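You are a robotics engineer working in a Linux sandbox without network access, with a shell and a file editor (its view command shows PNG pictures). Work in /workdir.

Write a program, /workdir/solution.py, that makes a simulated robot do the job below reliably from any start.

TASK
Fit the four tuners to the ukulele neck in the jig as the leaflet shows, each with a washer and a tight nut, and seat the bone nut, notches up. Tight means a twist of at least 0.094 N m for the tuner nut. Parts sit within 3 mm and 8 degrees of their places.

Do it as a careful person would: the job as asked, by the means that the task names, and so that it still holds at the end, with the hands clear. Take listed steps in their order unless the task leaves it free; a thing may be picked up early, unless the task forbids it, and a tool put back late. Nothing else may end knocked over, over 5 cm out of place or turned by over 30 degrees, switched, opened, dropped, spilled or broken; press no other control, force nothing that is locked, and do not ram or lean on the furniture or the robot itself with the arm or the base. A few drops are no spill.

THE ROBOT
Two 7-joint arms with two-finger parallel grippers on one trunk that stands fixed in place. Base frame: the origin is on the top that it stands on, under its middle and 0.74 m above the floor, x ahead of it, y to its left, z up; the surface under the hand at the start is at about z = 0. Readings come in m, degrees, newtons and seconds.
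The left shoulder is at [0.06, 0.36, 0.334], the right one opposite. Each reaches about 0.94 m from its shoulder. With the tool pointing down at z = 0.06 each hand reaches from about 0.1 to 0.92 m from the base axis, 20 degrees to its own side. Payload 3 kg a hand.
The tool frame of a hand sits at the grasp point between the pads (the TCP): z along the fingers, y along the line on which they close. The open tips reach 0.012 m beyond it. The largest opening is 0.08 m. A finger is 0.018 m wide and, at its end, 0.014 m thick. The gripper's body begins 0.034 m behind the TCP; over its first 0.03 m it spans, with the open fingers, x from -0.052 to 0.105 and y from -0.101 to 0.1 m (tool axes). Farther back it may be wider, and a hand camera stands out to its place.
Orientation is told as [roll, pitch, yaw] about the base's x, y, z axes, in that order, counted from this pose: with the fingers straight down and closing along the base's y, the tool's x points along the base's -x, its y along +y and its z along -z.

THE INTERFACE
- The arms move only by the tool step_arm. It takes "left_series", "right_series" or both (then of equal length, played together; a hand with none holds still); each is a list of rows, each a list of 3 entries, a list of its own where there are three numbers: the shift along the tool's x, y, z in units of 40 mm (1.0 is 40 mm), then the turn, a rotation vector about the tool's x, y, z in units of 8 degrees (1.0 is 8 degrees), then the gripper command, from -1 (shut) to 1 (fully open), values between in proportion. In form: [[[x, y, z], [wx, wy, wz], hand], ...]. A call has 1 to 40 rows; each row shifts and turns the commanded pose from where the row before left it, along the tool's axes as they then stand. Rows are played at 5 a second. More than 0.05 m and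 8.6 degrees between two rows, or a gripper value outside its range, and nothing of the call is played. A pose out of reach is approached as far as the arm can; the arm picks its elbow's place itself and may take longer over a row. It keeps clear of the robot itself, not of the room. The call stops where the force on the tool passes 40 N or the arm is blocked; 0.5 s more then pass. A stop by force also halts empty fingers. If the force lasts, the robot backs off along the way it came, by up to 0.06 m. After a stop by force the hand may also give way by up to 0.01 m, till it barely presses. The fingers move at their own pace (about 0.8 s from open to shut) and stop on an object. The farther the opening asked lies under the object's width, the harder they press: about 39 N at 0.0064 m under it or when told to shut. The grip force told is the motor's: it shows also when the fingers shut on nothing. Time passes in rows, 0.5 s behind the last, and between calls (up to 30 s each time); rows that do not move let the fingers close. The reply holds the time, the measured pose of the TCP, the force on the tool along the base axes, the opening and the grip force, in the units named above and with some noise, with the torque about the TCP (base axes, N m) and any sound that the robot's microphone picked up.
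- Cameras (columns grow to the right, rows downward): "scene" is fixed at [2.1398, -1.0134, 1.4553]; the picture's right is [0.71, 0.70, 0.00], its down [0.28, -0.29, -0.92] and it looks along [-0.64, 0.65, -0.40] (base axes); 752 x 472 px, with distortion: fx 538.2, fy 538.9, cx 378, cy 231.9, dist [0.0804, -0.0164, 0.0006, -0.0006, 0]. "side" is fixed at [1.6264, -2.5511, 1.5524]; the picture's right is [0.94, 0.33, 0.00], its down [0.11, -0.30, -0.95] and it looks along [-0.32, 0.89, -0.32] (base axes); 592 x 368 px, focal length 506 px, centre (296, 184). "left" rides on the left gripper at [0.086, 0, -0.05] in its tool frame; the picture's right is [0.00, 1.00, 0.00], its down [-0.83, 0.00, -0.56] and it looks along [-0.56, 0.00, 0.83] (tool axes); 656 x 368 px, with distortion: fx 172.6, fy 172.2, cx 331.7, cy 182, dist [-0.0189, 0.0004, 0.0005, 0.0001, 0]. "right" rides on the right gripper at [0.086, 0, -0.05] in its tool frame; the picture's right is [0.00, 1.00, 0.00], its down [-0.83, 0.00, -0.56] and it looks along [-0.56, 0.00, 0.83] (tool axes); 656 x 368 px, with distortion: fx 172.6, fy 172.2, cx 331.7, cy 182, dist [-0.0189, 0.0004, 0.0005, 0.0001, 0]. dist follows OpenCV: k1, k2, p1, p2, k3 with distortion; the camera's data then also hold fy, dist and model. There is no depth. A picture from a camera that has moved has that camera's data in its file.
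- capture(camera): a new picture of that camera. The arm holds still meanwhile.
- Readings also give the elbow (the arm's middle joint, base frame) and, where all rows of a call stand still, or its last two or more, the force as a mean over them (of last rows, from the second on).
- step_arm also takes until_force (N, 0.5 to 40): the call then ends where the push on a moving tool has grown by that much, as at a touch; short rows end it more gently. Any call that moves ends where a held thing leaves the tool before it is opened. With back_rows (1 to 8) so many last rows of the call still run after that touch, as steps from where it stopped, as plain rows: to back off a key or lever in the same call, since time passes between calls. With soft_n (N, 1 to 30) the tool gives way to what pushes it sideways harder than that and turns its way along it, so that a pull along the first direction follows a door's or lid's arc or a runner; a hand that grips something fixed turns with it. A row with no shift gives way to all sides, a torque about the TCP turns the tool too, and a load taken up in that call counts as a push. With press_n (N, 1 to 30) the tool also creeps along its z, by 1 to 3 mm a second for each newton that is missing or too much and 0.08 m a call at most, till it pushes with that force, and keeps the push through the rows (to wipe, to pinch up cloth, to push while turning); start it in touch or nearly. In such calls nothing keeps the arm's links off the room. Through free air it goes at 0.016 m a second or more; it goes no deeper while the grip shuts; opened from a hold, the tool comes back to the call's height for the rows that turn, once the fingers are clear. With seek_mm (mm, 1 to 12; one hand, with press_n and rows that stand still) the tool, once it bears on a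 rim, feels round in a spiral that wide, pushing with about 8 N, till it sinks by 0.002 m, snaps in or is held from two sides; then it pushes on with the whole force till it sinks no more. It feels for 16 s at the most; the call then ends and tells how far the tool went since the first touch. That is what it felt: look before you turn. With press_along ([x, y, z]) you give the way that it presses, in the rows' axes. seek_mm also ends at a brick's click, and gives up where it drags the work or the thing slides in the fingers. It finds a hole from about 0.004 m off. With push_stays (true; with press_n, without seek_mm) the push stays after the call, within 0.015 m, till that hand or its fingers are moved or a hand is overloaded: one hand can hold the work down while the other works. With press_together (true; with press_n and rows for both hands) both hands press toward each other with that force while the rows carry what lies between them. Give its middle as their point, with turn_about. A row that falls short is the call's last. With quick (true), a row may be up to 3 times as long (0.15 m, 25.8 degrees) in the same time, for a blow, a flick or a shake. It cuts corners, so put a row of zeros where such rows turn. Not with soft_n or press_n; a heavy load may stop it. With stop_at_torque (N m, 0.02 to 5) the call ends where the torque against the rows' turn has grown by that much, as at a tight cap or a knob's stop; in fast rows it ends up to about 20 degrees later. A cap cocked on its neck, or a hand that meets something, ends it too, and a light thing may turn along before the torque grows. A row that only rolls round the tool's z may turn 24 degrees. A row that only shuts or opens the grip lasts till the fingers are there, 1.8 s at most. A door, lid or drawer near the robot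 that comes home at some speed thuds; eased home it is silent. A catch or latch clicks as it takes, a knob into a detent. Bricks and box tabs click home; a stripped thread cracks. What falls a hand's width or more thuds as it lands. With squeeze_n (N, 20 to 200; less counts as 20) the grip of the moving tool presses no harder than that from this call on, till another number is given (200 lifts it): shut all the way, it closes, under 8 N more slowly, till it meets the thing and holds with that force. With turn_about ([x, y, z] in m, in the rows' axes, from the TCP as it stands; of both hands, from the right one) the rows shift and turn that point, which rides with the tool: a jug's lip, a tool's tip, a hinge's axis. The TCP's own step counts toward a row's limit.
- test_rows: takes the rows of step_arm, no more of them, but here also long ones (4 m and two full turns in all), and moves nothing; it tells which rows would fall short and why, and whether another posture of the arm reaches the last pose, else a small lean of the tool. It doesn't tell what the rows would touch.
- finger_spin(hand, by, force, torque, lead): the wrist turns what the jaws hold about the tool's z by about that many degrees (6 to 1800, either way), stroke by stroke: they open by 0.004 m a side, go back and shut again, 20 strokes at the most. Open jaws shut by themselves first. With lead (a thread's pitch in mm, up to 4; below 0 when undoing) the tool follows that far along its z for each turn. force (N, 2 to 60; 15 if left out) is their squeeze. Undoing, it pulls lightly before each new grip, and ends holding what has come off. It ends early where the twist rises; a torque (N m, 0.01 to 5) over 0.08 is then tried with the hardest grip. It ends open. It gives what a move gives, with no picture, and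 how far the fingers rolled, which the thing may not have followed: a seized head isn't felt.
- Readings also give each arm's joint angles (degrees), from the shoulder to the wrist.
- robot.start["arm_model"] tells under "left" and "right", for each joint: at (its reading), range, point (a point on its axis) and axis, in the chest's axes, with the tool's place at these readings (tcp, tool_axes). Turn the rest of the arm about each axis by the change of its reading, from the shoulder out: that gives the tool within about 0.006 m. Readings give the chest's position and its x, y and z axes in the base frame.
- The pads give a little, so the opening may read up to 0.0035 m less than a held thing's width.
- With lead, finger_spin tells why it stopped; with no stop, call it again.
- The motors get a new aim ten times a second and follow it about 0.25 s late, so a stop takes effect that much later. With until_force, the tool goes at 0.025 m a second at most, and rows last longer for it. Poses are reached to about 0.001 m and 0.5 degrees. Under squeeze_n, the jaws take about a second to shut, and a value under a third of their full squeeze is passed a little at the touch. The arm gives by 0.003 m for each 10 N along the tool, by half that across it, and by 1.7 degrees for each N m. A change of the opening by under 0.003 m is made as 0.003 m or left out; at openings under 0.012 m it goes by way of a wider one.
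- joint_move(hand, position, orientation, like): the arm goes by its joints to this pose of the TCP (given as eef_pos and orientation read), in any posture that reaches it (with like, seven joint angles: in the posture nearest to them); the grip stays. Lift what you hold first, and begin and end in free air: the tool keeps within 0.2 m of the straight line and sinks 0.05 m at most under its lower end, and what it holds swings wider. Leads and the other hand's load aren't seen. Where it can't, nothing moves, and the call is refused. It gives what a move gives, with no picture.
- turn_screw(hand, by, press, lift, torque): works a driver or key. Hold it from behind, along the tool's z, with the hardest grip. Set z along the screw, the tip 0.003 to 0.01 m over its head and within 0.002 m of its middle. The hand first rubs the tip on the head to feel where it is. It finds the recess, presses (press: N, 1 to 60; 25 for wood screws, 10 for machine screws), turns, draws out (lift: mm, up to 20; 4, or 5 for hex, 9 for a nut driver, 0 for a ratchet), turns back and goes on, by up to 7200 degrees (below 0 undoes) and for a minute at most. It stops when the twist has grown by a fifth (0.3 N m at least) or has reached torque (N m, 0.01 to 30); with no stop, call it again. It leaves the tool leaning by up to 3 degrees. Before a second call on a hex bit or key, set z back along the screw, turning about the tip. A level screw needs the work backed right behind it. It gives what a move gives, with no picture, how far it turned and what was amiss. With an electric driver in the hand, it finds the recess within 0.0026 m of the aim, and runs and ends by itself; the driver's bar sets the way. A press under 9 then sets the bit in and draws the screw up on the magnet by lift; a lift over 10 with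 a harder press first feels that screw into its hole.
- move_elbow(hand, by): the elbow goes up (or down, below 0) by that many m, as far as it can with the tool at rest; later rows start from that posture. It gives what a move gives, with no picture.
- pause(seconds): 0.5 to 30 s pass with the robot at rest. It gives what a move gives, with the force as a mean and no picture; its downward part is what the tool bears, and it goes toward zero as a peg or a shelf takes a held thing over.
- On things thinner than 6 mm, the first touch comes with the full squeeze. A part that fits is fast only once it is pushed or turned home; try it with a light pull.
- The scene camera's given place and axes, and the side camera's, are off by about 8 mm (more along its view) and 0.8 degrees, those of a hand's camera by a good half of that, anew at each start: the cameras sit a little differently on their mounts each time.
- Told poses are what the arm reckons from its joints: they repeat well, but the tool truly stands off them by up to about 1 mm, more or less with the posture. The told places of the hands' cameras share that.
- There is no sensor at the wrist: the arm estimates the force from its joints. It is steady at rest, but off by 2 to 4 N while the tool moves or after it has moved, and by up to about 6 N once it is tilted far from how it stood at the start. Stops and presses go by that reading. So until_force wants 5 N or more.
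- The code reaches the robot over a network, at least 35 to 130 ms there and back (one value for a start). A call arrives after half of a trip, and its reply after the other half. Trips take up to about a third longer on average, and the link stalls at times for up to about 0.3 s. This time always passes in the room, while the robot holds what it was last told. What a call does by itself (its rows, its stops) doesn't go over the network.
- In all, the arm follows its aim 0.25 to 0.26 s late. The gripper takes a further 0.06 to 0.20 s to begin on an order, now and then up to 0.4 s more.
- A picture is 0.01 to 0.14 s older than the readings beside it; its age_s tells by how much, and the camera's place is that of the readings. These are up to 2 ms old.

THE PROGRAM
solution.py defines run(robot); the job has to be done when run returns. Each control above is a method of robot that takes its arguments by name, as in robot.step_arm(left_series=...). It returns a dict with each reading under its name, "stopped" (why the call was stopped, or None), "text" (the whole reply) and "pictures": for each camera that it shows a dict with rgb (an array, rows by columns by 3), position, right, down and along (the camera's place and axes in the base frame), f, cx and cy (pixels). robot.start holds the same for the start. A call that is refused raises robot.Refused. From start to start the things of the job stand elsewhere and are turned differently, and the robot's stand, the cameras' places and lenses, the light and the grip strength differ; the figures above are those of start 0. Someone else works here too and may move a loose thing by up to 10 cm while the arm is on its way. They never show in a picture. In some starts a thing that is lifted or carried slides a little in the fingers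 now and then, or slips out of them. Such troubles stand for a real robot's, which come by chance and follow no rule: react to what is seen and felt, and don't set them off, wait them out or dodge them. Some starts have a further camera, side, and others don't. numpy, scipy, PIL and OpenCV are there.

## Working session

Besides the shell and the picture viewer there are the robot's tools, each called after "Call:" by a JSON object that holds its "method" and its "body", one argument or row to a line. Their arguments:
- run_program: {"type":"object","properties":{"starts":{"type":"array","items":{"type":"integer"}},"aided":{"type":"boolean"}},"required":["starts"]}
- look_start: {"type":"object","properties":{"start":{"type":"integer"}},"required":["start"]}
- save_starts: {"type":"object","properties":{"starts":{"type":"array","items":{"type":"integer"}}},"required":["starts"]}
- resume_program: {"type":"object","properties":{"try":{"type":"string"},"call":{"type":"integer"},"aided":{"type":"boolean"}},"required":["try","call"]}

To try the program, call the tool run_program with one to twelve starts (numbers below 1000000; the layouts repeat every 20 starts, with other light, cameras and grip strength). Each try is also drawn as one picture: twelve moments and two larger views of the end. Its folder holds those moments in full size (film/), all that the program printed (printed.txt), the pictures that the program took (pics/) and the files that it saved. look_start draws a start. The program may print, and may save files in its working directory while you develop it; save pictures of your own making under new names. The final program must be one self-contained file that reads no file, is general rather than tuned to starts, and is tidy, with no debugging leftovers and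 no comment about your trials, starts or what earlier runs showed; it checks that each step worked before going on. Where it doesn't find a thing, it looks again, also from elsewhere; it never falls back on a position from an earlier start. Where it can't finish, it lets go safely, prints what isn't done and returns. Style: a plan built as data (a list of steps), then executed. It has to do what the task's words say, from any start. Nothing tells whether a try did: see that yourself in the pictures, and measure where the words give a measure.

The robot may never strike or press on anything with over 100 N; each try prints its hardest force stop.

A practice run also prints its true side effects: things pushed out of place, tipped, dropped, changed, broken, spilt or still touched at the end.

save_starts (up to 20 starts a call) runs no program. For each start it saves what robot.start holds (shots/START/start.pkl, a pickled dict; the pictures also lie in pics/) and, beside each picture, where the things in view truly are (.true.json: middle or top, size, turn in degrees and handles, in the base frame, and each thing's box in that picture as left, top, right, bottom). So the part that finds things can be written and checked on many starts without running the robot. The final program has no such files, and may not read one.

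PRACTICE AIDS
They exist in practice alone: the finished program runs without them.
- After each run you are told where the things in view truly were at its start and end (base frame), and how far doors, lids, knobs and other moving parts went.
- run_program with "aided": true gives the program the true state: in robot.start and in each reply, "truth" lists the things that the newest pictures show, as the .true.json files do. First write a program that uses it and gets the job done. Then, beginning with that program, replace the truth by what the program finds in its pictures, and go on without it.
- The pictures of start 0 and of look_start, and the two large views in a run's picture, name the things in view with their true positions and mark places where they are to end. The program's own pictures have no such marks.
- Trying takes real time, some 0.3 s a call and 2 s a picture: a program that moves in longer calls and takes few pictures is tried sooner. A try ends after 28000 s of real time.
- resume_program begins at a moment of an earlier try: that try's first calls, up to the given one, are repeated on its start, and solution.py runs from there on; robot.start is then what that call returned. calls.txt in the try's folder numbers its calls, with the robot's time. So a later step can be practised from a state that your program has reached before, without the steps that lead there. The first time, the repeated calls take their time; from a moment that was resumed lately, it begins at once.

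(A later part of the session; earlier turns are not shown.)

```bash
cd /workdir && ls && cat build.sh && wc -l src/* dev/*
```

```text
build.sh
data
dev
pics
runs
shots
solution.py
src
start0
v
#!/bin/bash
cd /workdir; cat src/*.py "$@" > solution.py; python3 -m py_compile solution.py && wc -l solution.py; rm -rf __pycache__
  116 src/10_geometry.py
  240 src/20_shapes.py
  260 src/30_vision.py
  182 src/40_find.py
  103 src/50_arm.py
   94 src/60_bench.py
   36 dev/base0.py
    1 dev/cal0_right.npy
   37 dev/collect.py
   28 dev/dbg.py
   31 dev/exp1.py
    8 dev/exp10r.py
   23 dev/exp11r.py
   45 dev/exp1r.py
   13 dev/exp2r.py
   45 dev/exp3r.py
    8 dev/exp4r.py
   12 dev/exp5r.py
   25 dev/exp6r.py
   26 dev/exp7r.py
   11 dev/exp8r.py
   20 dev/exp9r.py
  100 dev/geo.py
   29 dev/lib.py
   37 dev/m_jig.py
   26 dev/m_neck.py
   29 dev/m_small.py
   35 dev/m_tun.py
    8 dev/truth.py
   29 dev/vis.py
 1657 total
```

```bash
cd /workdir && cat src/00* src/10_geometry.py src/20_shapes.py
```

```text
"""Fit four tuners, washers, nuts and the bone nut to a ukulele neck in its jig.

Lengths are millimetres, angles are degrees and poses are 4x4 matrices in the base
frame. Parts are found by fitting their edges to pictures of the hand cameras.
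"""
import itertools
from dataclasses import dataclass
from functools import cached_property, lru_cache

import cv2
import numpy as np
from scipy.spatial.transform import Rotation


class Trouble(Exception):
    """A step did not work."""


# ---------------------------------------------------------------- geometry

X, Y, Z = np.eye(3)
FINGERS_DOWN = np.diag([-1.0, 1.0, -1.0, 1.0])


def shift(x=0.0, y=0.0, z=0.0):
    pose = np.eye(4)
    pose[:3, 3] = x, y, z
    return pose


def turn(axis, degrees=1.0):
    """Rotation by the vector axis * degrees."""
    pose = np.eye(4)
    pose[:3, :3] = cv2.Rodrigues(np.radians(np.asarray(axis, float) * degrees))[0]
    return pose


def turn_vector(pose):
    return Rotation.from_matrix(pose[:3, :3]).as_rotvec(degrees=True)


def inverse(pose):
    return np.linalg.inv(pose)


def apply(pose, points):
    return np.asarray(points, float) @ pose[:3, :3].T + pose[:3, 3]


def about(point, motion):
    """The motion, carried out about a point instead of the origin."""
    return shift(*point) @ motion @ shift(*-np.asarray(point, float))


def blend(start, end, share):
    pose = start @ turn(turn_vector(inverse(start) @ end), share)
    pose[:3, 3] = start[:3, 3] + share * (end[:3, 3] - start[:3, 3])
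    return pose


def gap(first, second):
    """Distance and angle between two poses."""
    between = inverse(first) @ second
    return np.linalg.norm(between[:3, 3]), np.linalg.norm(turn_vector(between))


def unit(vectors):
    vectors = np.asarray(vectors, float)
    return vectors / (np.linalg.norm(vectors, axis=-1, keepdims=True) + 1e-12)


def onto(first, second):
    """The least turn that takes one unit vector to another."""
    axis = np.cross(first, second)
    return turn(unit(axis), np.degrees(np.arctan2(np.linalg.norm(axis), first @ second)))


def wrap(degrees):
    return (degrees + 180) % 360 - 180


def bearing(vector):
    return np.degrees(np.arctan2(vector[1], vector[0]))


def level(degrees):
    """The horizontal unit vector with this bearing."""
    return turn(Z, degrees)[:3, 0]


def tilt(pose):
    """Angle between the pose's z and the vertical."""
    return np.degrees(np.arccos(np.clip(pose[2, 2], -1, 1)))


def tool_down(point, yaw):
    """Tool pose with the fingers straight down; the camera trails behind the yaw."""
    return shift(*point) @ turn(Z, yaw) @ FINGERS_DOWN


def tool_yaw(pose):
    return bearing(pose[:3, 1]) - 90


def raised(pose, height):
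    return shift(0, 0, height) @ pose


def between(poses, stride, swing):
    """Poses along the straight lines from the first pose through the others."""
    for start, end in zip(poses, poses[1:]):
        distance, angle = gap(start, end)
        count = int(max(1, np.ceil(distance / stride), np.ceil(angle / swing)))
        yield from (blend(start, end, (i + 1) / count) for i in range(count))


# ---------------------------------------------------------------- shapes

class Solid:
    """A convex body between two outlines with equally many corners."""

    def __init__(self, bottom, top, smooth=False, rims=(1.0, 1.0), sides=1.0):
        bottom, top = np.asarray(bottom, float), np.asarray(top, float)
        count = len(bottom)
        self.corners = np.vstack([bottom, top])
        walls = np.cross(np.roll(bottom, -1, 0) - bottom, top - bottom)
        caps = [np.cross(rim[1] - rim[0], rim[2] - rim[1]) for rim in (bottom, top)]
        normals = unit(np.vstack([walls, caps]))
        anchors = np.vstack([bottom, bottom[:1], top[:1]])
        outward = np.sign(((anchors - self.corners.mean(0)) * normals).sum(1))
        self.normals = normals * outward[:, None]
        self.offsets = (anchors * self.normals).sum(1)
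        self.edges = []  # start, end, the two faces' normals, outline only, weight
        for i in range(count):
            wall, before = self.normals[i], self.normals[i - 1]
            self.edges.append((bottom[i], top[i], wall, before, smooth, sides))
            for rim, cap, weight in zip((bottom, top), self.normals[count:], rims):
                self.edges.append((rim[i], rim[(i + 1) % count], wall, cap, False, weight))


def ring(radius, z, count=20, x=0.0, y=0.0):
    angles = np.arange(count) * 2 * np.pi / count
    return np.c_[x + radius * np.cos(angles), y + radius * np.sin(angles), np.full(count, z)]


def outline(corners, z):
    return np.c_[corners, np.full(len(corners), z)]


def rectangle(xs, ys):
    return [(xs[0], ys[0]), (xs[1], ys[0]), (xs[1], ys[1]), (xs[0], ys[1])]


def mirrored(half):
    """A closed outline from its half at positive x."""
    return list(half) + [(-x, y) for x, y in half[::-1] if x]


def prism(corners, zs, **options):
    return Solid(outline(corners, zs[0]), outline(corners, zs[1]), **options)


def box(xs, ys, zs, **options):
    return prism(rectangle(xs, ys), zs, **options)


def cone(radii, zs, frame=np.eye(4), **options):
    ends = [apply(frame, ring(radius, z)) for radius, z in zip(radii, zs)]
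    return Solid(*ends, smooth=True, **options)


def marks(points, facing=Z, closed=True, weight=1.0):
    """Edges drawn on a face."""
    points = np.asarray(points, float)
    pairs = zip(points, np.roll(points, -1, 0)) if closed else zip(points, points[1:])
    return [(start, end, facing, facing, False, weight) for start, end in pairs]


class Shape:
    """Solids and marks, sampled along their edges."""

    def __init__(self, solids, drawn=(), spacing=1.5):
        self.solids = solids
        self.corners = np.vstack([solid.corners for solid in solids])
        self.centre = (self.corners.min(0) + self.corners.max(0)) / 2
        self.half = self.corners.max(0) - self.centre
        self.normals = np.vstack([solid.normals for solid in solids])
        self.offsets = np.concatenate([solid.offsets for solid in solids])
        self.first_face = np.cumsum([0] + [len(solid.offsets) for solid in solids[:-1]])
        samples = []
        for start, end, *rest in [edge for solid in solids for edge in solid.edges] + list(drawn):
            count = max(1, round(np.linalg.norm(end - start) / spacing))
            samples += [(start + (end - start) * (i + 0.5) / count, unit(end - start), *rest)
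                        for i in range(count)]
        columns = [np.array(column) for column in zip(*samples)]
        self.skeleton = np.vstack([columns[0], self.corners])
        (self.points, self.tangents, self.face_a, self.face_b, self.outline_only,
         self.weights) = (column[columns[-1] > 0] for column in columns)

    def distance(self, points):
        """Distance of points from the body, below zero inside it."""
        heights = points @ self.normals.T - self.offsets
        return np.maximum.reduceat(heights, self.first_face, axis=1).min(1)

    def hides(self, points, eye, margin):
        """Whether the body, grown by a margin, stands between the eye and each point."""
        heights = points @ self.normals.T - self.offsets - margin
        rates = (eye - points) @ self.normals.T
        crossing = -heights / np.where(np.abs(rates) < 1e-9, 1e-9, rates)
        enter = np.maximum.reduceat(np.where(rates < 0, crossing, 0), self.first_face, axis=1)
        leave = np.minimum.reduceat(np.where(rates < 0, 1, crossing), self.first_face, axis=1)
        return (np.maximum(enter, 0) < np.minimum(leave, 1)).any(1)

    def in_sight(self, eye):
        """Which edge samples show from an eye in the shape's frame."""
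        sight = eye - self.points
        front_a, front_b = (sight * self.face_a).sum(1) > 0, (sight * self.face_b).sum(1) > 0
        seen = np.flatnonzero(np.where(self.outline_only, front_a ^ front_b, front_a | front_b))
        return seen[~self.hides(self.points[seen], eye, -0.4)]


class Thing:
    """A shape at the pose where it is believed to be."""

    def __init__(self, shape, pose, kind=None):
        self.shape, self.kind, self.fitted = shape, kind, False
        self.put(pose)

    def put(self, pose):
        corners = apply(pose, self.shape.corners)
        self.pose, self.low, self.high = pose, corners.min(0), corners.max(0)

    @property
    def centre(self):
        return apply(self.pose, self.shape.centre)

    def clearance(self, other, enough=12.0):
        """The gap to another thing, below zero where they overlap."""
        least = max((self.low - other.high).max(), (other.low - self.high).max())
        if least > enough:
            return least
        least, between_them = enough, inverse(other.pose) @ self.pose
        for body, points in ((other.shape, apply(between_them, self.shape.skeleton)),
                             (self.shape, apply(inverse(between_them), other.shape.skeleton))):
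            near = (np.abs(points - body.centre) < body.half + enough).all(1)
            if near.any():
                least = min(least, body.distance(points[near]).min())
        return least


# ---------------------------------------------------------------- the parts
# The jig's frame lies on the bench under its middle, with the neck's head towards -y.
# The neck's frame is the jig's when it is seated; the others' z is up when they are fitted.

MAT_TOP, PLATE_TOP, BLOCK_TOP, POCKET_FLOOR = 10.0, 22.0, 56.0, 48.0
HEAD_BOTTOM, HEAD_TOP, SLOT_FLOOR, FRETBOARD_TOP = 60.0, 72.0, 73.0, 79.0
POSTS = [(19.0, -173.0), (19.0, -127.0), (-19.0, -173.0), (-19.0, -127.0)]
PEGS = [(0.0, 258.0), (0.0, 304.0), (-46.0, 258.0), (-46.0, 304.0)]
PEG_SHOULDER, REST_TOP = 18.0, 48.0
SLOT_Y = -88.0
BUSH_TOP, POST_TOP = 32.0, 43.0
WASHER_HEIGHT, NUT_HEIGHT, BONE_HEIGHT = 1.6, 6.5, 10.0
FINGERTIP = 12.4
UNSEEN = dict(rims=(0, 0), sides=0)  # for solids whose edges are not looked for


def tuner_shape(side, spacing=1.5):
    """A tuner with its shaft along x, offset to the left (side 1) or right (side -1)."""
    knob = [(23, -6.5), (25, -9), (33, -9), (36.6, -5.5), (36.6, 5.5), (33, 9), (25, 9), (23, 6.5)]
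    return Shape([
        box((-9.6, 9.6), (-9.6, 9.6), (0, 11.3), rims=(0.4, 1), sides=0.5),
        cone((3.85, 3.85), (11.3, BUSH_TOP), rims=(0, 0)),
        cone((3, 2.2), (BUSH_TOP, 37.3), rims=(0, 0)),
        cone((2.2, 3), (37.3, 42.2), rims=(0, 1)),
        cone((2.1, 2.1), (9.6, 23), shift(0, 5 * side, 6) @ turn(Y, 90), rims=(0, 0)),
        prism(np.add(knob, (0, 5 * side)), (3.2, 8.8), smooth=True)], spacing=spacing)


def jig_shape():
    drawn = []
    for x, y in POSTS:
        out = np.sign(x)
        rim = [(15.5, 1.5), (10.3, 1.5), (10.3, -10.3), (-10.3, -10.3), (-10.3, 10.3), (10.3, 10.3)]
        drawn += marks([(x + out * u, y + v, BLOCK_TOP) for u, v in rim], closed=False, weight=2)
    solids = [box((-60, 60), (-210, 210), (MAT_TOP, PLATE_TOP), rims=(0, 0.2), sides=0),
              box((-34.5, 34.5), (-198, -102), (PLATE_TOP, BLOCK_TOP), rims=(0, 0.7), sides=0)]
    solids += [box(xs, (144, 184), (PLATE_TOP, 32), rims=(0, 0), sides=0)
               for xs in ((27, 37), (-37, -27))]
    return Shape(solids, drawn, spacing=2.5)


def neck_shapes():
    """The head by itself, and the whole neck."""
    half = [(22.5, -206.5), (32.8, -196), (32.8, -110), (18, -94)]
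    head = prism(mirrored(half), (HEAD_BOTTOM, HEAD_TOP), **UNSEEN)
    drawn = marks(outline(half[::-1] + [(0, -201)] + [(-x, y) for x, y in half], HEAD_TOP), closed=False)
    for x, y in POSTS:
        drawn += marks(ring(4.25, HEAD_TOP, 16, x, y), weight=2)
    frets = -85 + 432 * (1 - 2 ** (-np.arange(16) / 12))
    dots = [edge for fret in (5, 7, 10, 12, 15)
            for edge in marks(ring(2.6, FRETBOARD_TOP, 8, 0, frets[fret - 1:fret + 1].mean()))]
    return Shape([head], drawn, spacing=2.5), Shape([
        head, box((-18, 18), (-94, -91), (HEAD_BOTTOM, 76), rims=(0, 1), sides=0),
        prism(mirrored([(17.8, -85), (23.5, 210.5)]), (73, FRETBOARD_TOP), rims=(0, 0.6), sides=0),
        Solid(outline(mirrored([(10, -94), (13, 178)]), 58),
              outline(mirrored([(17.8, -94), (22.8, 178)]), 73), **UNSEEN),
        Solid(outline(rectangle((-13, 13), (152, 178)), PLATE_TOP),
              outline(rectangle((-20, 20), (145, 178)), 66), **UNSEEN)], drawn + dots, spacing=2.5)


def ring_part(solid, hole, height):
    return Shape([solid], marks(ring(hole, height)) + marks(ring(hole, 0), -Z), spacing=1.2)


def bone_shape():
    notches = []
    for y in (-13.9, -13.1, -4.9, -4.1, 4.1, 4.9, 13.1, 13.9):
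        notches += marks([(-2, y, BONE_HEIGHT), (2, y, BONE_HEIGHT)], closed=False, weight=0.5)
    return Shape([box((-2.5, 2.5), (-18, 18), (0, BONE_HEIGHT))], notches, spacing=1.2)


def mat_shape():
    """The mat with its pegs and the neck's rest; its frame is that of an unmoved jig."""
    solids = [box((-90, 230), (-360, 360), (0, MAT_TOP), **UNSEEN),
              box((140, 190), (-175, -125), (MAT_TOP, REST_TOP), rims=(0, 0.3), sides=0)]
    solids += [prism(ring(5.5, 0, 8, x, y)[:, :2], (MAT_TOP, PEG_SHOULDER), **UNSEEN) for x, y in PEGS]
    return Shape(solids, marks(outline(rectangle((-87, 227), (-357, 357)), MAT_TOP)), spacing=5)


@lru_cache
def finger_shape(opening):
    """The fingers at this opening, in the tool's frame."""
    solids = []
    for side in (-1, 1):
        def section(inner, outer, half, z):
            return outline(rectangle((-half, half), side * (opening / 2 + np.array([inner, outer]))), z)
        solids += [Solid(section(0, 14, 9, FINGERTIP), section(0, 14, 9, -6)),
                   Solid(section(7, 15, 10, -6), section(11, 26, 12, -21)),
                   Solid(section(11, 26, 12, -21), section(11, 26, 12, -36))]
    return Shape(solids, spacing=3)


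HAND = Shape([box((-34, 34), (-104, 104), (-125, -32)), box((-55, 109), (-22, 22), (-100, -39)),
              prism(ring(60, 0, 8)[:, :2], (-290, -125))], spacing=6)
FOREARM = Shape([prism(ring(80, 0, 8)[:, :2], (-60, 250))], spacing=15)
LEAFLET = Shape([Solid(outline(rectangle((-92.5, 92.5), (-210, 210)), 0),
                       outline(rectangle((-3, 3), (-210, 210)), 265))], spacing=8)
MAT = mat_shape()
TUNERS = {side: tuner_shape(side) for side in (1, -1)}
JIG = jig_shape()
HEAD, NECK = neck_shapes()
WASHER = ring_part(cone((8.5, 8.5), (0, WASHER_HEIGHT), rims=(0.3, 1), sides=0), 4.15, WASHER_HEIGHT)
NUT = ring_part(Solid(ring(7.6, 0, 6), ring(7.6, NUT_HEIGHT, 6), sides=0.4), 3.9, NUT_HEIGHT)
BONE = bone_shape()

cat: 'src/00*': No such file or directory
```

```bash
cd /workdir && cat src/30_vision.py src/40_find.py
```

```text
# ---------------------------------------------------------------- pictures and edge fitting

class View:
    """A picture of a hand camera."""

    def __init__(self, picture, arm):
        self.rgb = picture["rgb"]
        self.arm, self.tool = arm, arm.pose
        self.fingers = finger_shape(round(arm.opening))
        self.focal = np.array([picture["f"], picture.get("fy", picture["f"])])
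        self.middle = np.array([picture["cx"], picture["cy"]])
        self.lens = np.array(picture.get("dist", np.zeros(5)), float)

    @property
    def camera(self):
        return self.tool @ self.arm.mount

    @property
    def eye(self):
        return self.camera[:3, 3]

    @cached_property
    def shades(self):
        """Logarithmic colours, in which an edge is as strong in shadow as in light."""
        return np.log(self.rgb.astype(np.float32) + 25)

    @cached_property
    def directions(self):
        """Edge direction as a doubled-angle vector whose length saturates with contrast."""
        smooth = cv2.GaussianBlur(self.shades, (0, 0), 0.6)
        du, dv = (cv2.Sobel(smooth, -1, *order, scale=1 / 8) for order in ((1, 0), (0, 1)))
        field = np.dstack([(du * du - dv * dv).sum(2), 2 * (du * dv).sum(2)])
        return field / ((du * du + dv * dv).sum(2, keepdims=True) + 0.07 ** 2)

    @cached_property
    def open_pixels(self):
        """Where the picture shows something else than the hand itself."""
        mask = np.zeros(self.rgb.shape[:2], np.uint8)
        mask[2:int(self.middle[1] + 0.78 * self.focal[1]), 2:-2] = 1
        for solid in self.fingers.solids:
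            corners = self.project(apply(self.tool, solid.corners))
            cv2.fillConvexPoly(mask, cv2.convexHull(corners.round().astype(np.int32)), 0)
        return cv2.erode(mask, np.ones((3, 3))).astype(np.float32)

    def project(self, points):
        return self.pixels(apply(inverse(self.camera), points))

    def pixels(self, local):
        depth = np.maximum(local[..., 2], 1.0)
        u, v = local[..., 0] / depth, local[..., 1] / depth
        k1, k2, p1, p2, k3 = self.lens.tolist()
        r2 = np.minimum(u * u + v * v, 9)
        radial = 1 + r2 * (k1 + r2 * (k2 + r2 * k3))
        return self.middle + self.focal * np.stack([u * radial + 2 * p1 * u * v + p2 * (r2 + 2 * u * u),
                                                    v * radial + p1 * (r2 + 2 * v * v) + 2 * p2 * u * v], -1)

    def slopes(self, points):
        """Pixels moved per millimetre along each base axis."""
        here = self.project(points)
        return np.stack([(self.project(points + 0.1 * axis) - here) * 10 for axis in np.eye(3)], -1)

    def sample(self, image, pixels):
        pixels = pixels.astype(np.float32)
        return cv2.remap(image, pixels[..., 0], pixels[..., 1], cv2.INTER_LINEAR,
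                         borderMode=cv2.BORDER_REPLICATE)

    def pick(self, image, pixels):
        columns, rows = (np.clip(pixels[..., i] + 0.5, 0, image.shape[1 - i] - 1).astype(int) for i in (0, 1))
        return image[rows, columns]

    def shows(self, points, hidden_by=()):
        """Whether points lie in the picture and are covered by neither the hand nor other things."""
        pixels = self.project(points)
        local, eye = apply(inverse(self.tool), points), apply(inverse(self.tool), self.eye)
        seen = ((pixels > 3) & (pixels < np.array(self.rgb.shape[1::-1]) - 4)).all(1)
        seen &= local[:, 2] - eye[2] > 0.26 * np.abs(eye[0] - local[:, 0])
        seen &= ~self.fingers.hides(local, eye, 0.5)
        for thing in hidden_by:
            frame = inverse(thing.pose)
            seen &= ~thing.shape.hides(apply(frame, points), apply(frame, self.eye), -0.3)
        return seen

    def edges(self, shape, pose, hidden_by=()):
        """The shape's visible edge samples: points, pixels, normals, slopes across, weights."""
        seen = shape.in_sight(apply(inverse(pose), self.eye))
        seen = seen[self.shows(apply(pose, shape.points[seen]), hidden_by)]
        points = apply(pose, shape.points[seen])
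        slopes = self.slopes(points)
        along = np.einsum("nij,nj->ni", slopes, shape.tangents[seen] @ pose[:3, :3].T)
        normals = unit(along[:, ::-1] * (-1, 1))
        weights = shape.weights[seen] * np.minimum(1, np.linalg.norm(along, axis=1))
        return points, self.project(points), normals, np.einsum("ni,nij->nj", normals, slopes), weights

    def nearest_edges(self, pixels, normals, reach):
        """Offset along each normal to the likeliest edge, and how distinct that edge is."""
        if not len(pixels):
            return np.zeros(0), np.zeros(0)
        half = int(5 * max(1, reach)) + 1
        steps = np.arange(-half, half + 1) / 2
        lines = pixels[:, None] + steps[:, None] * normals[:, None]
        along = normals[:, None, ::-1] * (-1, 1)
        profile = sum(self.sample(self.shades, lines + k * along) for k in (-1, 0, 1)) / 3
        contrast, steps = np.linalg.norm(profile[:, 2:] - profile[:, :-2], axis=2), steps[1:-1]
        rows = np.arange(len(pixels))
        best = (contrast * np.exp(-0.5 * (steps / (1.5 * reach)) ** 2)).argmax(1)
        for _ in range(2):
            around = np.clip(best[:, None] + (-1, 0, 1), 0, len(steps) - 1)
            best = around[rows, contrast[rows[:, None], around].argmax(1)]
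        peak = contrast[rows, best]
        crest = np.maximum(contrast - 0.5 * peak[:, None], 0) * (np.abs(steps - steps[best, None]) <= 1.5)
        return crest @ steps / (crest.sum(1) + 1e-9), peak ** 2 / (peak ** 2 + 0.08 ** 2)


def doubled(normals):
    u, v = normals[..., 0], normals[..., 1]
    return np.stack([u * u - v * v, 2 * u * v], -1)


def support(shape, pose, views, hidden_by=()):
    """How much of the shape's edges the pictures show at this pose, and how much they should."""
    total, weight = 0.0, 3.0
    for view in views:
        _, pixels, normals, _, weights = view.edges(shape, pose, hidden_by)
        if len(pixels):
            found = view.sample(view.directions, pixels[None])[0]
            total += (found * doubled(normals)).sum(1) @ weights
            weight += weights.sum()
    return total, weight


def match(shape, pose, views, hidden_by=()):
    """How well the pictures show the shape at this pose, from about 0 to 1."""
    return np.divide(*support(shape, pose, views, hidden_by))


def evidence(shape, pose, views, hidden_by=()):
    """A score to choose between shapes or poses that show different amounts of edge."""
    return np.dot(support(shape, pose, views, hidden_by), (1, -0.25))


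def robust_step(rows, offsets, weights, reach, slack, so_far):
    """Least squares that discounts stray edges and keeps within the slack of the first guess."""
    rows, step = rows * slack, np.zeros(len(slack))
    prior = so_far / np.maximum(slack, 1e-9)
    for _ in range(5):
        trust = 4 * weights / (1 + ((offsets - rows @ step) / (0.7 * reach)) ** 2) ** 2
        step = np.linalg.solve(rows.T @ (trust[:, None] * rows) + np.eye(len(slack)),
                               rows.T @ (trust * offsets) - prior)
    return step * slack


def motion_rows(frame, points, slopes):
    """Pixels moved by shifts along and turns about a frame's axes."""
    local = slopes @ frame[:3, :3]
    return np.c_[local, np.radians(np.cross(apply(inverse(frame), points), local))]


def small_motion(step):
    return shift(*step[:3]) @ turn(step[3:])


COARSE, FINE = (4, 3, 2, 1.5, 1, 1, 0.7, 0.7), (1.5, 1, 1, 0.7, 0.7)
FREE, FLAT, SLIDING = (2, 2, 2, 5, 5, 5), (2, 2, 0, 0, 0, 5), (1, 1, 0, 0, 0, 0)


def fit(shape, pose, views, slack=FREE, reaches=FINE, hidden_by=(), frame=None):
    """Refine a pose; slack is its doubt along and about a frame, by default upright at its centre."""
    slack, so_far = np.array(slack, float), np.zeros(6)
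    frame = inverse(pose) @ (shift(*apply(pose, shape.centre)) if frame is None else frame)
    for reach in reaches:
        terms = []
        for view in views:
            points, pixels, normals, slopes, weights = view.edges(shape, pose, hidden_by)
            offsets, distinct = view.nearest_edges(pixels, normals, reach)
            terms.append((motion_rows(pose @ frame, points, slopes), offsets, weights * distinct))
        step = robust_step(*map(np.concatenate, zip(*terms)), reach, slack, so_far)
        pose, so_far = pose @ frame @ small_motion(step) @ inverse(frame), so_far + step
    return pose


def fit_mount(arm, shape, pose, views, reaches, hidden_by=()):
    """Refine the camera's place on the hand together with a shape's place on the bench."""
    slack, so_far = np.array([5, 5, 8, 0.6, 0.6, 0.6, 8, 8, 0, 0, 0, 2]), np.zeros(12)
    for reach in reaches:
        terms = []
        for view in views:
            points, pixels, normals, slopes, weights = view.edges(shape, pose, hidden_by)
            offsets, distinct = view.nearest_edges(pixels, normals, reach)
            rows = np.c_[-motion_rows(view.camera, points, slopes), motion_rows(pose, points, slopes)]
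            terms.append((rows, offsets, weights * distinct))
        step = robust_step(*map(np.concatenate, zip(*terms)), reach, slack, so_far)
        arm.mount = arm.mount @ small_motion(step[:6])
        pose, so_far = pose @ small_motion(step[6:]), so_far + step
    return pose


def rough_match(shape, poses, views, blur, thin):
    """The match of many poses at once, on blurred edges and with every thin-th sample."""
    chosen = np.random.default_rng(0).permutation(len(shape.points))[::thin]
    points, tangents, weights = shape.points[chosen], shape.tangents[chosen], shape.weights[chosen]
    total, weight = np.zeros(len(poses)), np.full(len(poses), 3.0)
    for view in views:
        field = cv2.GaussianBlur(view.directions * view.open_pixels[..., None], (0, 0), blur)
        for part in np.array_split(np.arange(len(poses)), len(poses) * len(chosen) // 300000 + 1):
            local = (inverse(view.camera) @ poses[part])[:, :3].astype(np.float32)
            eyes = -np.einsum("nji,nj->ni", local[..., :3], local[..., 3])
            front_a, front_b = (eyes @ face[chosen].T > (points * face[chosen]).sum(1)
                                for face in (shape.face_a, shape.face_b))
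            pose, sample = np.nonzero(np.where(shape.outline_only[chosen], front_a ^ front_b, front_a | front_b))
            place = (local @ np.c_[points, np.ones(len(points))].T.astype(np.float32))[pose, :, sample]
            way = (local[..., :3] @ tangents.T.astype(np.float32))[pose, :, sample]
            along = way[:, :2] - place[:, :2] * way[:, 2:] / np.maximum(place[:, 2:], 1)
            length = np.linalg.norm(along, axis=1) + 1e-9
            pixels = view.pixels(place)
            counts = weights[sample] * np.minimum(length, 1) * view.pick(view.open_pixels, pixels)
            agree = -(view.pick(field, pixels) * doubled(along / length[:, None])).sum(1)
            total[part] += np.bincount(pose, agree * counts, len(part))
            weight[part] += np.bincount(pose, counts, len(part))
    return total / np.maximum(weight, 0.6 * weight.max())


def search(shape, poses, views, blur=1.5, thin=3, count=1, apart=6.0):
    """The best matching of many poses, each unlike the better ones."""
    found, scores = [], rough_match(shape, poses, views, blur, thin)
    order = np.argsort(-scores)[:3000]
    tips = np.einsum("nij,kj->nki", poses[order, :3, :3], shape.centre + np.diag(shape.half)) + poses[order, None, :3, 3]
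    while len(order) and len(found) < count:
        found.append(poses[order[0]])
        unlike = np.linalg.norm(tips - tips[0], axis=2).max(1) > apart
        order, tips = order[unlike], tips[unlike]
    return found


def scattered(poses, centre, count, shifts, swing):
    """The poses and random neighbours of them, shifted along and turned about their own axes."""
    chance = np.random.default_rng(count)
    poses = np.repeat(poses, count, 0)
    motions = np.tile(np.eye(4), (len(poses), 1, 1))
    motions[:, :3, :3] = Rotation.from_rotvec(chance.normal(0, swing, (len(poses), 3)), degrees=True).as_matrix()
    motions[:, :3, 3] = centre - motions[:, :3, :3] @ centre + chance.normal(0, shifts, (len(poses), 3))
    motions[::count] = np.eye(4)
    return poses @ motions


def steps(reach, step):
    return np.arange(-(reach // step), reach // step + 1) * step


def grid(xs, ys, zs=(0,)):
    return np.stack(np.meshgrid(xs, ys, zs, indexing="ij"), -1)


def spread(turns, places, anchor=(0, 0, 0)):
    """Every turn combined with every place of the anchor."""
    places = np.reshape(places, (-1, 3))
    poses = np.repeat(np.asarray(turns) @ shift(*-np.asarray(anchor, float)), len(places), 0)
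    poses[:, :3, 3] += np.tile(places, (len(turns), 1))
    return poses


# ---------------------------------------------------------------- finding things in pictures

def blurred(image, sigma):
    return cv2.GaussianBlur(image.astype(np.float32), (0, 0), sigma)


def peaks(image, apart, count):
    """Indices of the highest local maxima."""
    rows, columns = np.nonzero(image == cv2.dilate(image, np.ones((apart, apart))))
    order = np.argsort(-image[rows, columns])[:count]
    return list(zip(rows[order], columns[order]))


def best_fit(shape, poses, views, slack, reaches, hidden_by=()):
    """The pose that matches best after fitting, and its match."""
    fitted = [fit(shape, pose, views, slack, reaches, hidden_by) for pose in poses]
    pose = max(fitted, key=lambda pose: evidence(shape, pose, views, hidden_by))
    return pose, match(shape, pose, views, hidden_by)


def find_mat(views):
    """Find the mat with a camera whose place on the hand is still rough, and improve that."""
    places = grid(400 + steps(120, 6), steps(240, 8), (-10, 0, 10))
    pose = search(MAT, spread([turn(Z, yaw) for yaw in steps(15, 1.5)], places), views, 3, 6)[0]
    return fit_mount(views[0].arm, MAT, raised(pose, -pose[2, 3]), views, (12, 10, 8, 6) + COARSE)


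def find_flat(shape, near, reach, swing, views, hidden_by=()):
    """Find a big thing that stands flat, within a reach and a swing of a pose."""
    poses = spread([near @ turn(Z, yaw) for yaw in steps(swing, 1.5)], grid(*(steps(r, 4) for r in reach)))
    return best_fit(shape, search(shape, poses, views, 1.5, 5, count=3), views, (4, 4, 0, 0, 0, 2), COARSE, hidden_by)


def find_neck(mat, views):
    """Find the neck, starting from the red of its head."""
    cells = apply(mat, grid(np.arange(-60, 250, 5), steps(520, 5), [40]).reshape(-1, 3))
    red = np.max([view.pick(blurred(view.shades[..., 0] - view.shades[..., 1], 4) * view.open_pixels,
                            view.project(cells)) for view in views], 0)
    places = cells[np.argsort(-red)[:400], None] + np.outer((-20, 0, 20), Z)
    heads = spread([turn(Z, yaw) for yaw in range(0, 360, 9)], places, HEAD.centre + 6 * Z)
    swings = [about(HEAD.centre, turn(Z, yaw) @ turn(X, pitch)) for yaw in steps(10, 1) for pitch in range(-6, 13, 3)]
    poses = [search(NECK, fit(HEAD, head, views, (5, 5, 10, 3, 3, 5), (5, 4, 3, 2)) @ np.array(swings), views)[0]
             for head in search(HEAD, heads, views, 2, 3, count=6, apart=15)]
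    return best_fit(NECK, poses, views, (3, 3, 5, 4, 4, 3), COARSE)


class Ground:
    """The height of the table and of the level tops of some things."""

    def __init__(self, things):
        self.heights = np.zeros((1600, 1000), np.float32)
        tops = [apply(thing.pose, solid.corners) for thing in things for solid in thing.shape.solids]
        for top in sorted(tops, key=lambda top: top[:, 2].max()):
            corners = np.round(top[:, :2] + (0, 800)).astype(np.int32)
            cv2.fillConvexPoly(self.heights, cv2.convexHull(corners), float(top[:, 2].max()))

    def under(self, points):
        return self.heights[np.clip(points[..., 1] + 800.5, 0, 1599).astype(int),
                            np.clip(points[..., 0] + 0.5, 0, 999).astype(int)]

    def settle(self, shape, poses):
        """The poses, raised or lowered till the shape touches the ground."""
        points = shape.skeleton[::len(shape.skeleton) // 60 + 1]
        points = np.vstack([points, shape.corners[::len(shape.corners) // 60 + 1]]).astype(np.float32)
        points = points @ poses[:, :3, :3].transpose(0, 2, 1).astype(np.float32) + poses[:, None, :3, 3]
        poses = poses.copy()
        poses[:, 2, 3] += (self.under(points) - points[..., 2]).max(1)
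        return poses


def paleness(colours):
    """Grey and white stand out from the green mat, the wood and any mix of the two."""
    value = np.log(colours + 8.0) @ (0.4, -1.4, 1)
    return value + 1.5 - cv2.medianBlur(np.clip(value * 100 + 150, 0, 255).astype(np.uint8), 25) / 100


def warmth(colours):
    """Orange and brass are warmer than the wood."""
    value = np.log(colours + 8.0) @ (1, 0, -1)
    around = cv2.medianBlur(np.clip(value * 100 + 50, 0, 255).astype(np.uint8), 31) / 100 - 0.5
    return np.clip(value - np.maximum(around, np.percentile(around, 70)), 0, 0.7) / 4


@dataclass(frozen=True, eq=False)
class Kind:
    """A kind of loose part, and how it shows in pictures."""
    name: str
    count: int
    shapes: tuple
    cue: object  # colours to a map in which the part is a spot
    faintest: float  # spot that is worth a fit
    spot_size: float
    spot_heights: tuple
    anchor: tuple  # where the spot is in the first shape; in its mirror image, y is opposite
    period: float  # turning by this about z changes nothing
    step: float  # between the orientations that are tried

    @cached_property
    def flat_turns(self):
        return [turn(Z, yaw) for yaw in np.arange(0, self.period, self.step / 2)]

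    @cached_property
    def any_turns(self):
        most = 180 if self.period == 360 else 90
        return [turn(Z, yaw) @ turn(Y, lean) @ turn(Z, spin)
                for lean in np.arange(self.step, most + 1, self.step)
                for yaw in np.linspace(0, 360, 1 + int(360 * np.sin(np.radians(lean)) / self.step), False)
                for spin in np.arange(0, self.period, self.step)]


TUNER_KIND = Kind("tuner", 4, (TUNERS[1], TUNERS[-1]), warmth, 0.025, 4, (7, 17, 28, 39), (30, 5, 6), 360, 12)
WASHER_KIND = Kind("washer", 4, (WASHER,), warmth, 0.015, 5, (2,), (0, 0, 1), 1, 15)
NUT_KIND = Kind("nut", 4, (NUT,), paleness, 0.025, 3.5, (5,), (0, 0, 3), 60, 20)
BONE_KIND = Kind("bone nut", 1, (BONE,), paleness, 0.025, 7, (6,), (0, 0, 5), 180, 15)


def spots(kind, cells, views, ground, hidden_by):
    """Places over a 1.5 mm grid of cells whose colour suggests a kind of part, likeliest first."""
    layers = []
    for height in kind.spot_heights:
        points = np.dstack([cells[..., :2], ground.under(cells) + height])
        total, weight, some = 0, 0.1, points[::4, ::4]
        for view in views:
            shown = np.kron(view.shows(some.reshape(-1, 3), hidden_by).reshape(some.shape[:2]), np.ones((4, 4)))
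            shown = cv2.erode(shown[:points.shape[0], :points.shape[1]], np.ones((5, 5)))
            shown *= (200 / np.linalg.norm(points - view.eye, axis=2)) ** 3
            total, weight = total + shown * kind.cue(view.sample(view.rgb, view.project(points))), weight + shown
        layers.append((blurred(total / weight, kind.spot_size / 1.5), points))
    strength = np.max([layer for layer, _ in layers], 0)
    return [max(layers, key=lambda layer: layer[0][peak])[1][peak]
            for peak in peaks(strength, 9, 40) if strength[peak] > kind.faintest]


def laid_flat(shape, pose, views, ground, hidden_by):
    """The pose refitted with the shape's most nearly upright axis exactly so, on the ground."""
    up = np.abs(pose[2, :3]).argmax()
    centre = apply(pose, shape.centre)
    pose = about(centre, onto(pose[:3, up] * np.sign(pose[2, up]), Z)) @ pose
    pose = raised(pose, ground.under(centre) - apply(pose, shape.corners)[:, 2].min())
    return fit(shape, pose, views, FLAT, FINE, hidden_by)


def notch_evidence(pose, views, hidden_by):
    """Above zero where the bone nut shows dark notches at this pose, below where they are lacking."""
    notches = grid((-1.5, 0, 1.5), (-13.5, -4.5, 4.5, 13.5), [BONE_HEIGHT]).reshape(-1, 3)
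    across = apply(pose, notches[:, None] + np.outer((-2.2, 2.2, -0.6, 0, 0.6), Y))
    total = 0.0
    for view in views:
        facing = unit(view.eye - apply(pose, BONE.centre)) @ pose[:3, 2]
        light = view.sample(view.shades, view.project(across)).mean(2)
        darkness = np.clip(light[:, :2].min(1) - light[:, 2:].min(1), -0.03, 0.12)
        total += max(facing, 0) * (darkness - 0.02) @ view.shows(across[:, 3], hidden_by)
    return total


def identify(kind, spot, views, ground, hidden_by, thorough, guesses=()):
    """The part that best explains a spot, and its match; only flat or guessed poses unless thorough."""
    views = sorted((view for view in views if view.shows(spot[None], hidden_by)[0]),
                   key=lambda view: np.linalg.norm(view.eye - spot))[:4]
    if not views:
        return None, 0.0
    turns = kind.flat_turns + kind.any_turns * thorough
    shifts = steps(min(kind.spot_size * 1.8, (30000 / len(turns)) ** 0.5), 2)
    options = []
    for shape, side in zip(kind.shapes, (1, -1)):
        anchor = np.multiply(kind.anchor, (1, side, 1))
        poses = ground.settle(shape, spread(turns, spot + grid(shifts, shifts), anchor))
        misfit = np.abs(poses[:, 2] @ np.r_[anchor, 1] - spot[2])
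        poses = [*search(shape, poses[misfit < misfit.min() + 12], views, 1.7, 3, 40 if thorough else 4, 4), *guesses]
        for blur, scale, count in ((1.4, 1.0, 12), (0.8, 0.4, 3)):
            near = scattered(poses, shape.centre, 200, scale * (1 + 0.12 * shape.half), scale * 6)
            poses = search(shape, near, views, blur, 2, count, 3)
        options.append((shape, best_fit(shape, [*poses, *guesses], views, FREE, COARSE[3:], hidden_by)[0]))
    shape, pose = max(options, key=lambda option: evidence(*option, views, hidden_by))
    if kind is BONE_KIND:
        pose = max(pose, pose @ about(BONE.centre, turn(Y, 180)), key=lambda way: notch_evidence(way, views, hidden_by))
    flat = laid_flat(shape, pose, views, ground, hidden_by)
    free_match, flat_match = (match(shape, option, views, hidden_by) for option in (pose, flat))
    is_flat = flat_match > free_match - 0.05 and gap(flat, pose)[1] < 12
    return Thing(shape, flat if is_flat else pose, kind), max(free_match, flat_match)
```

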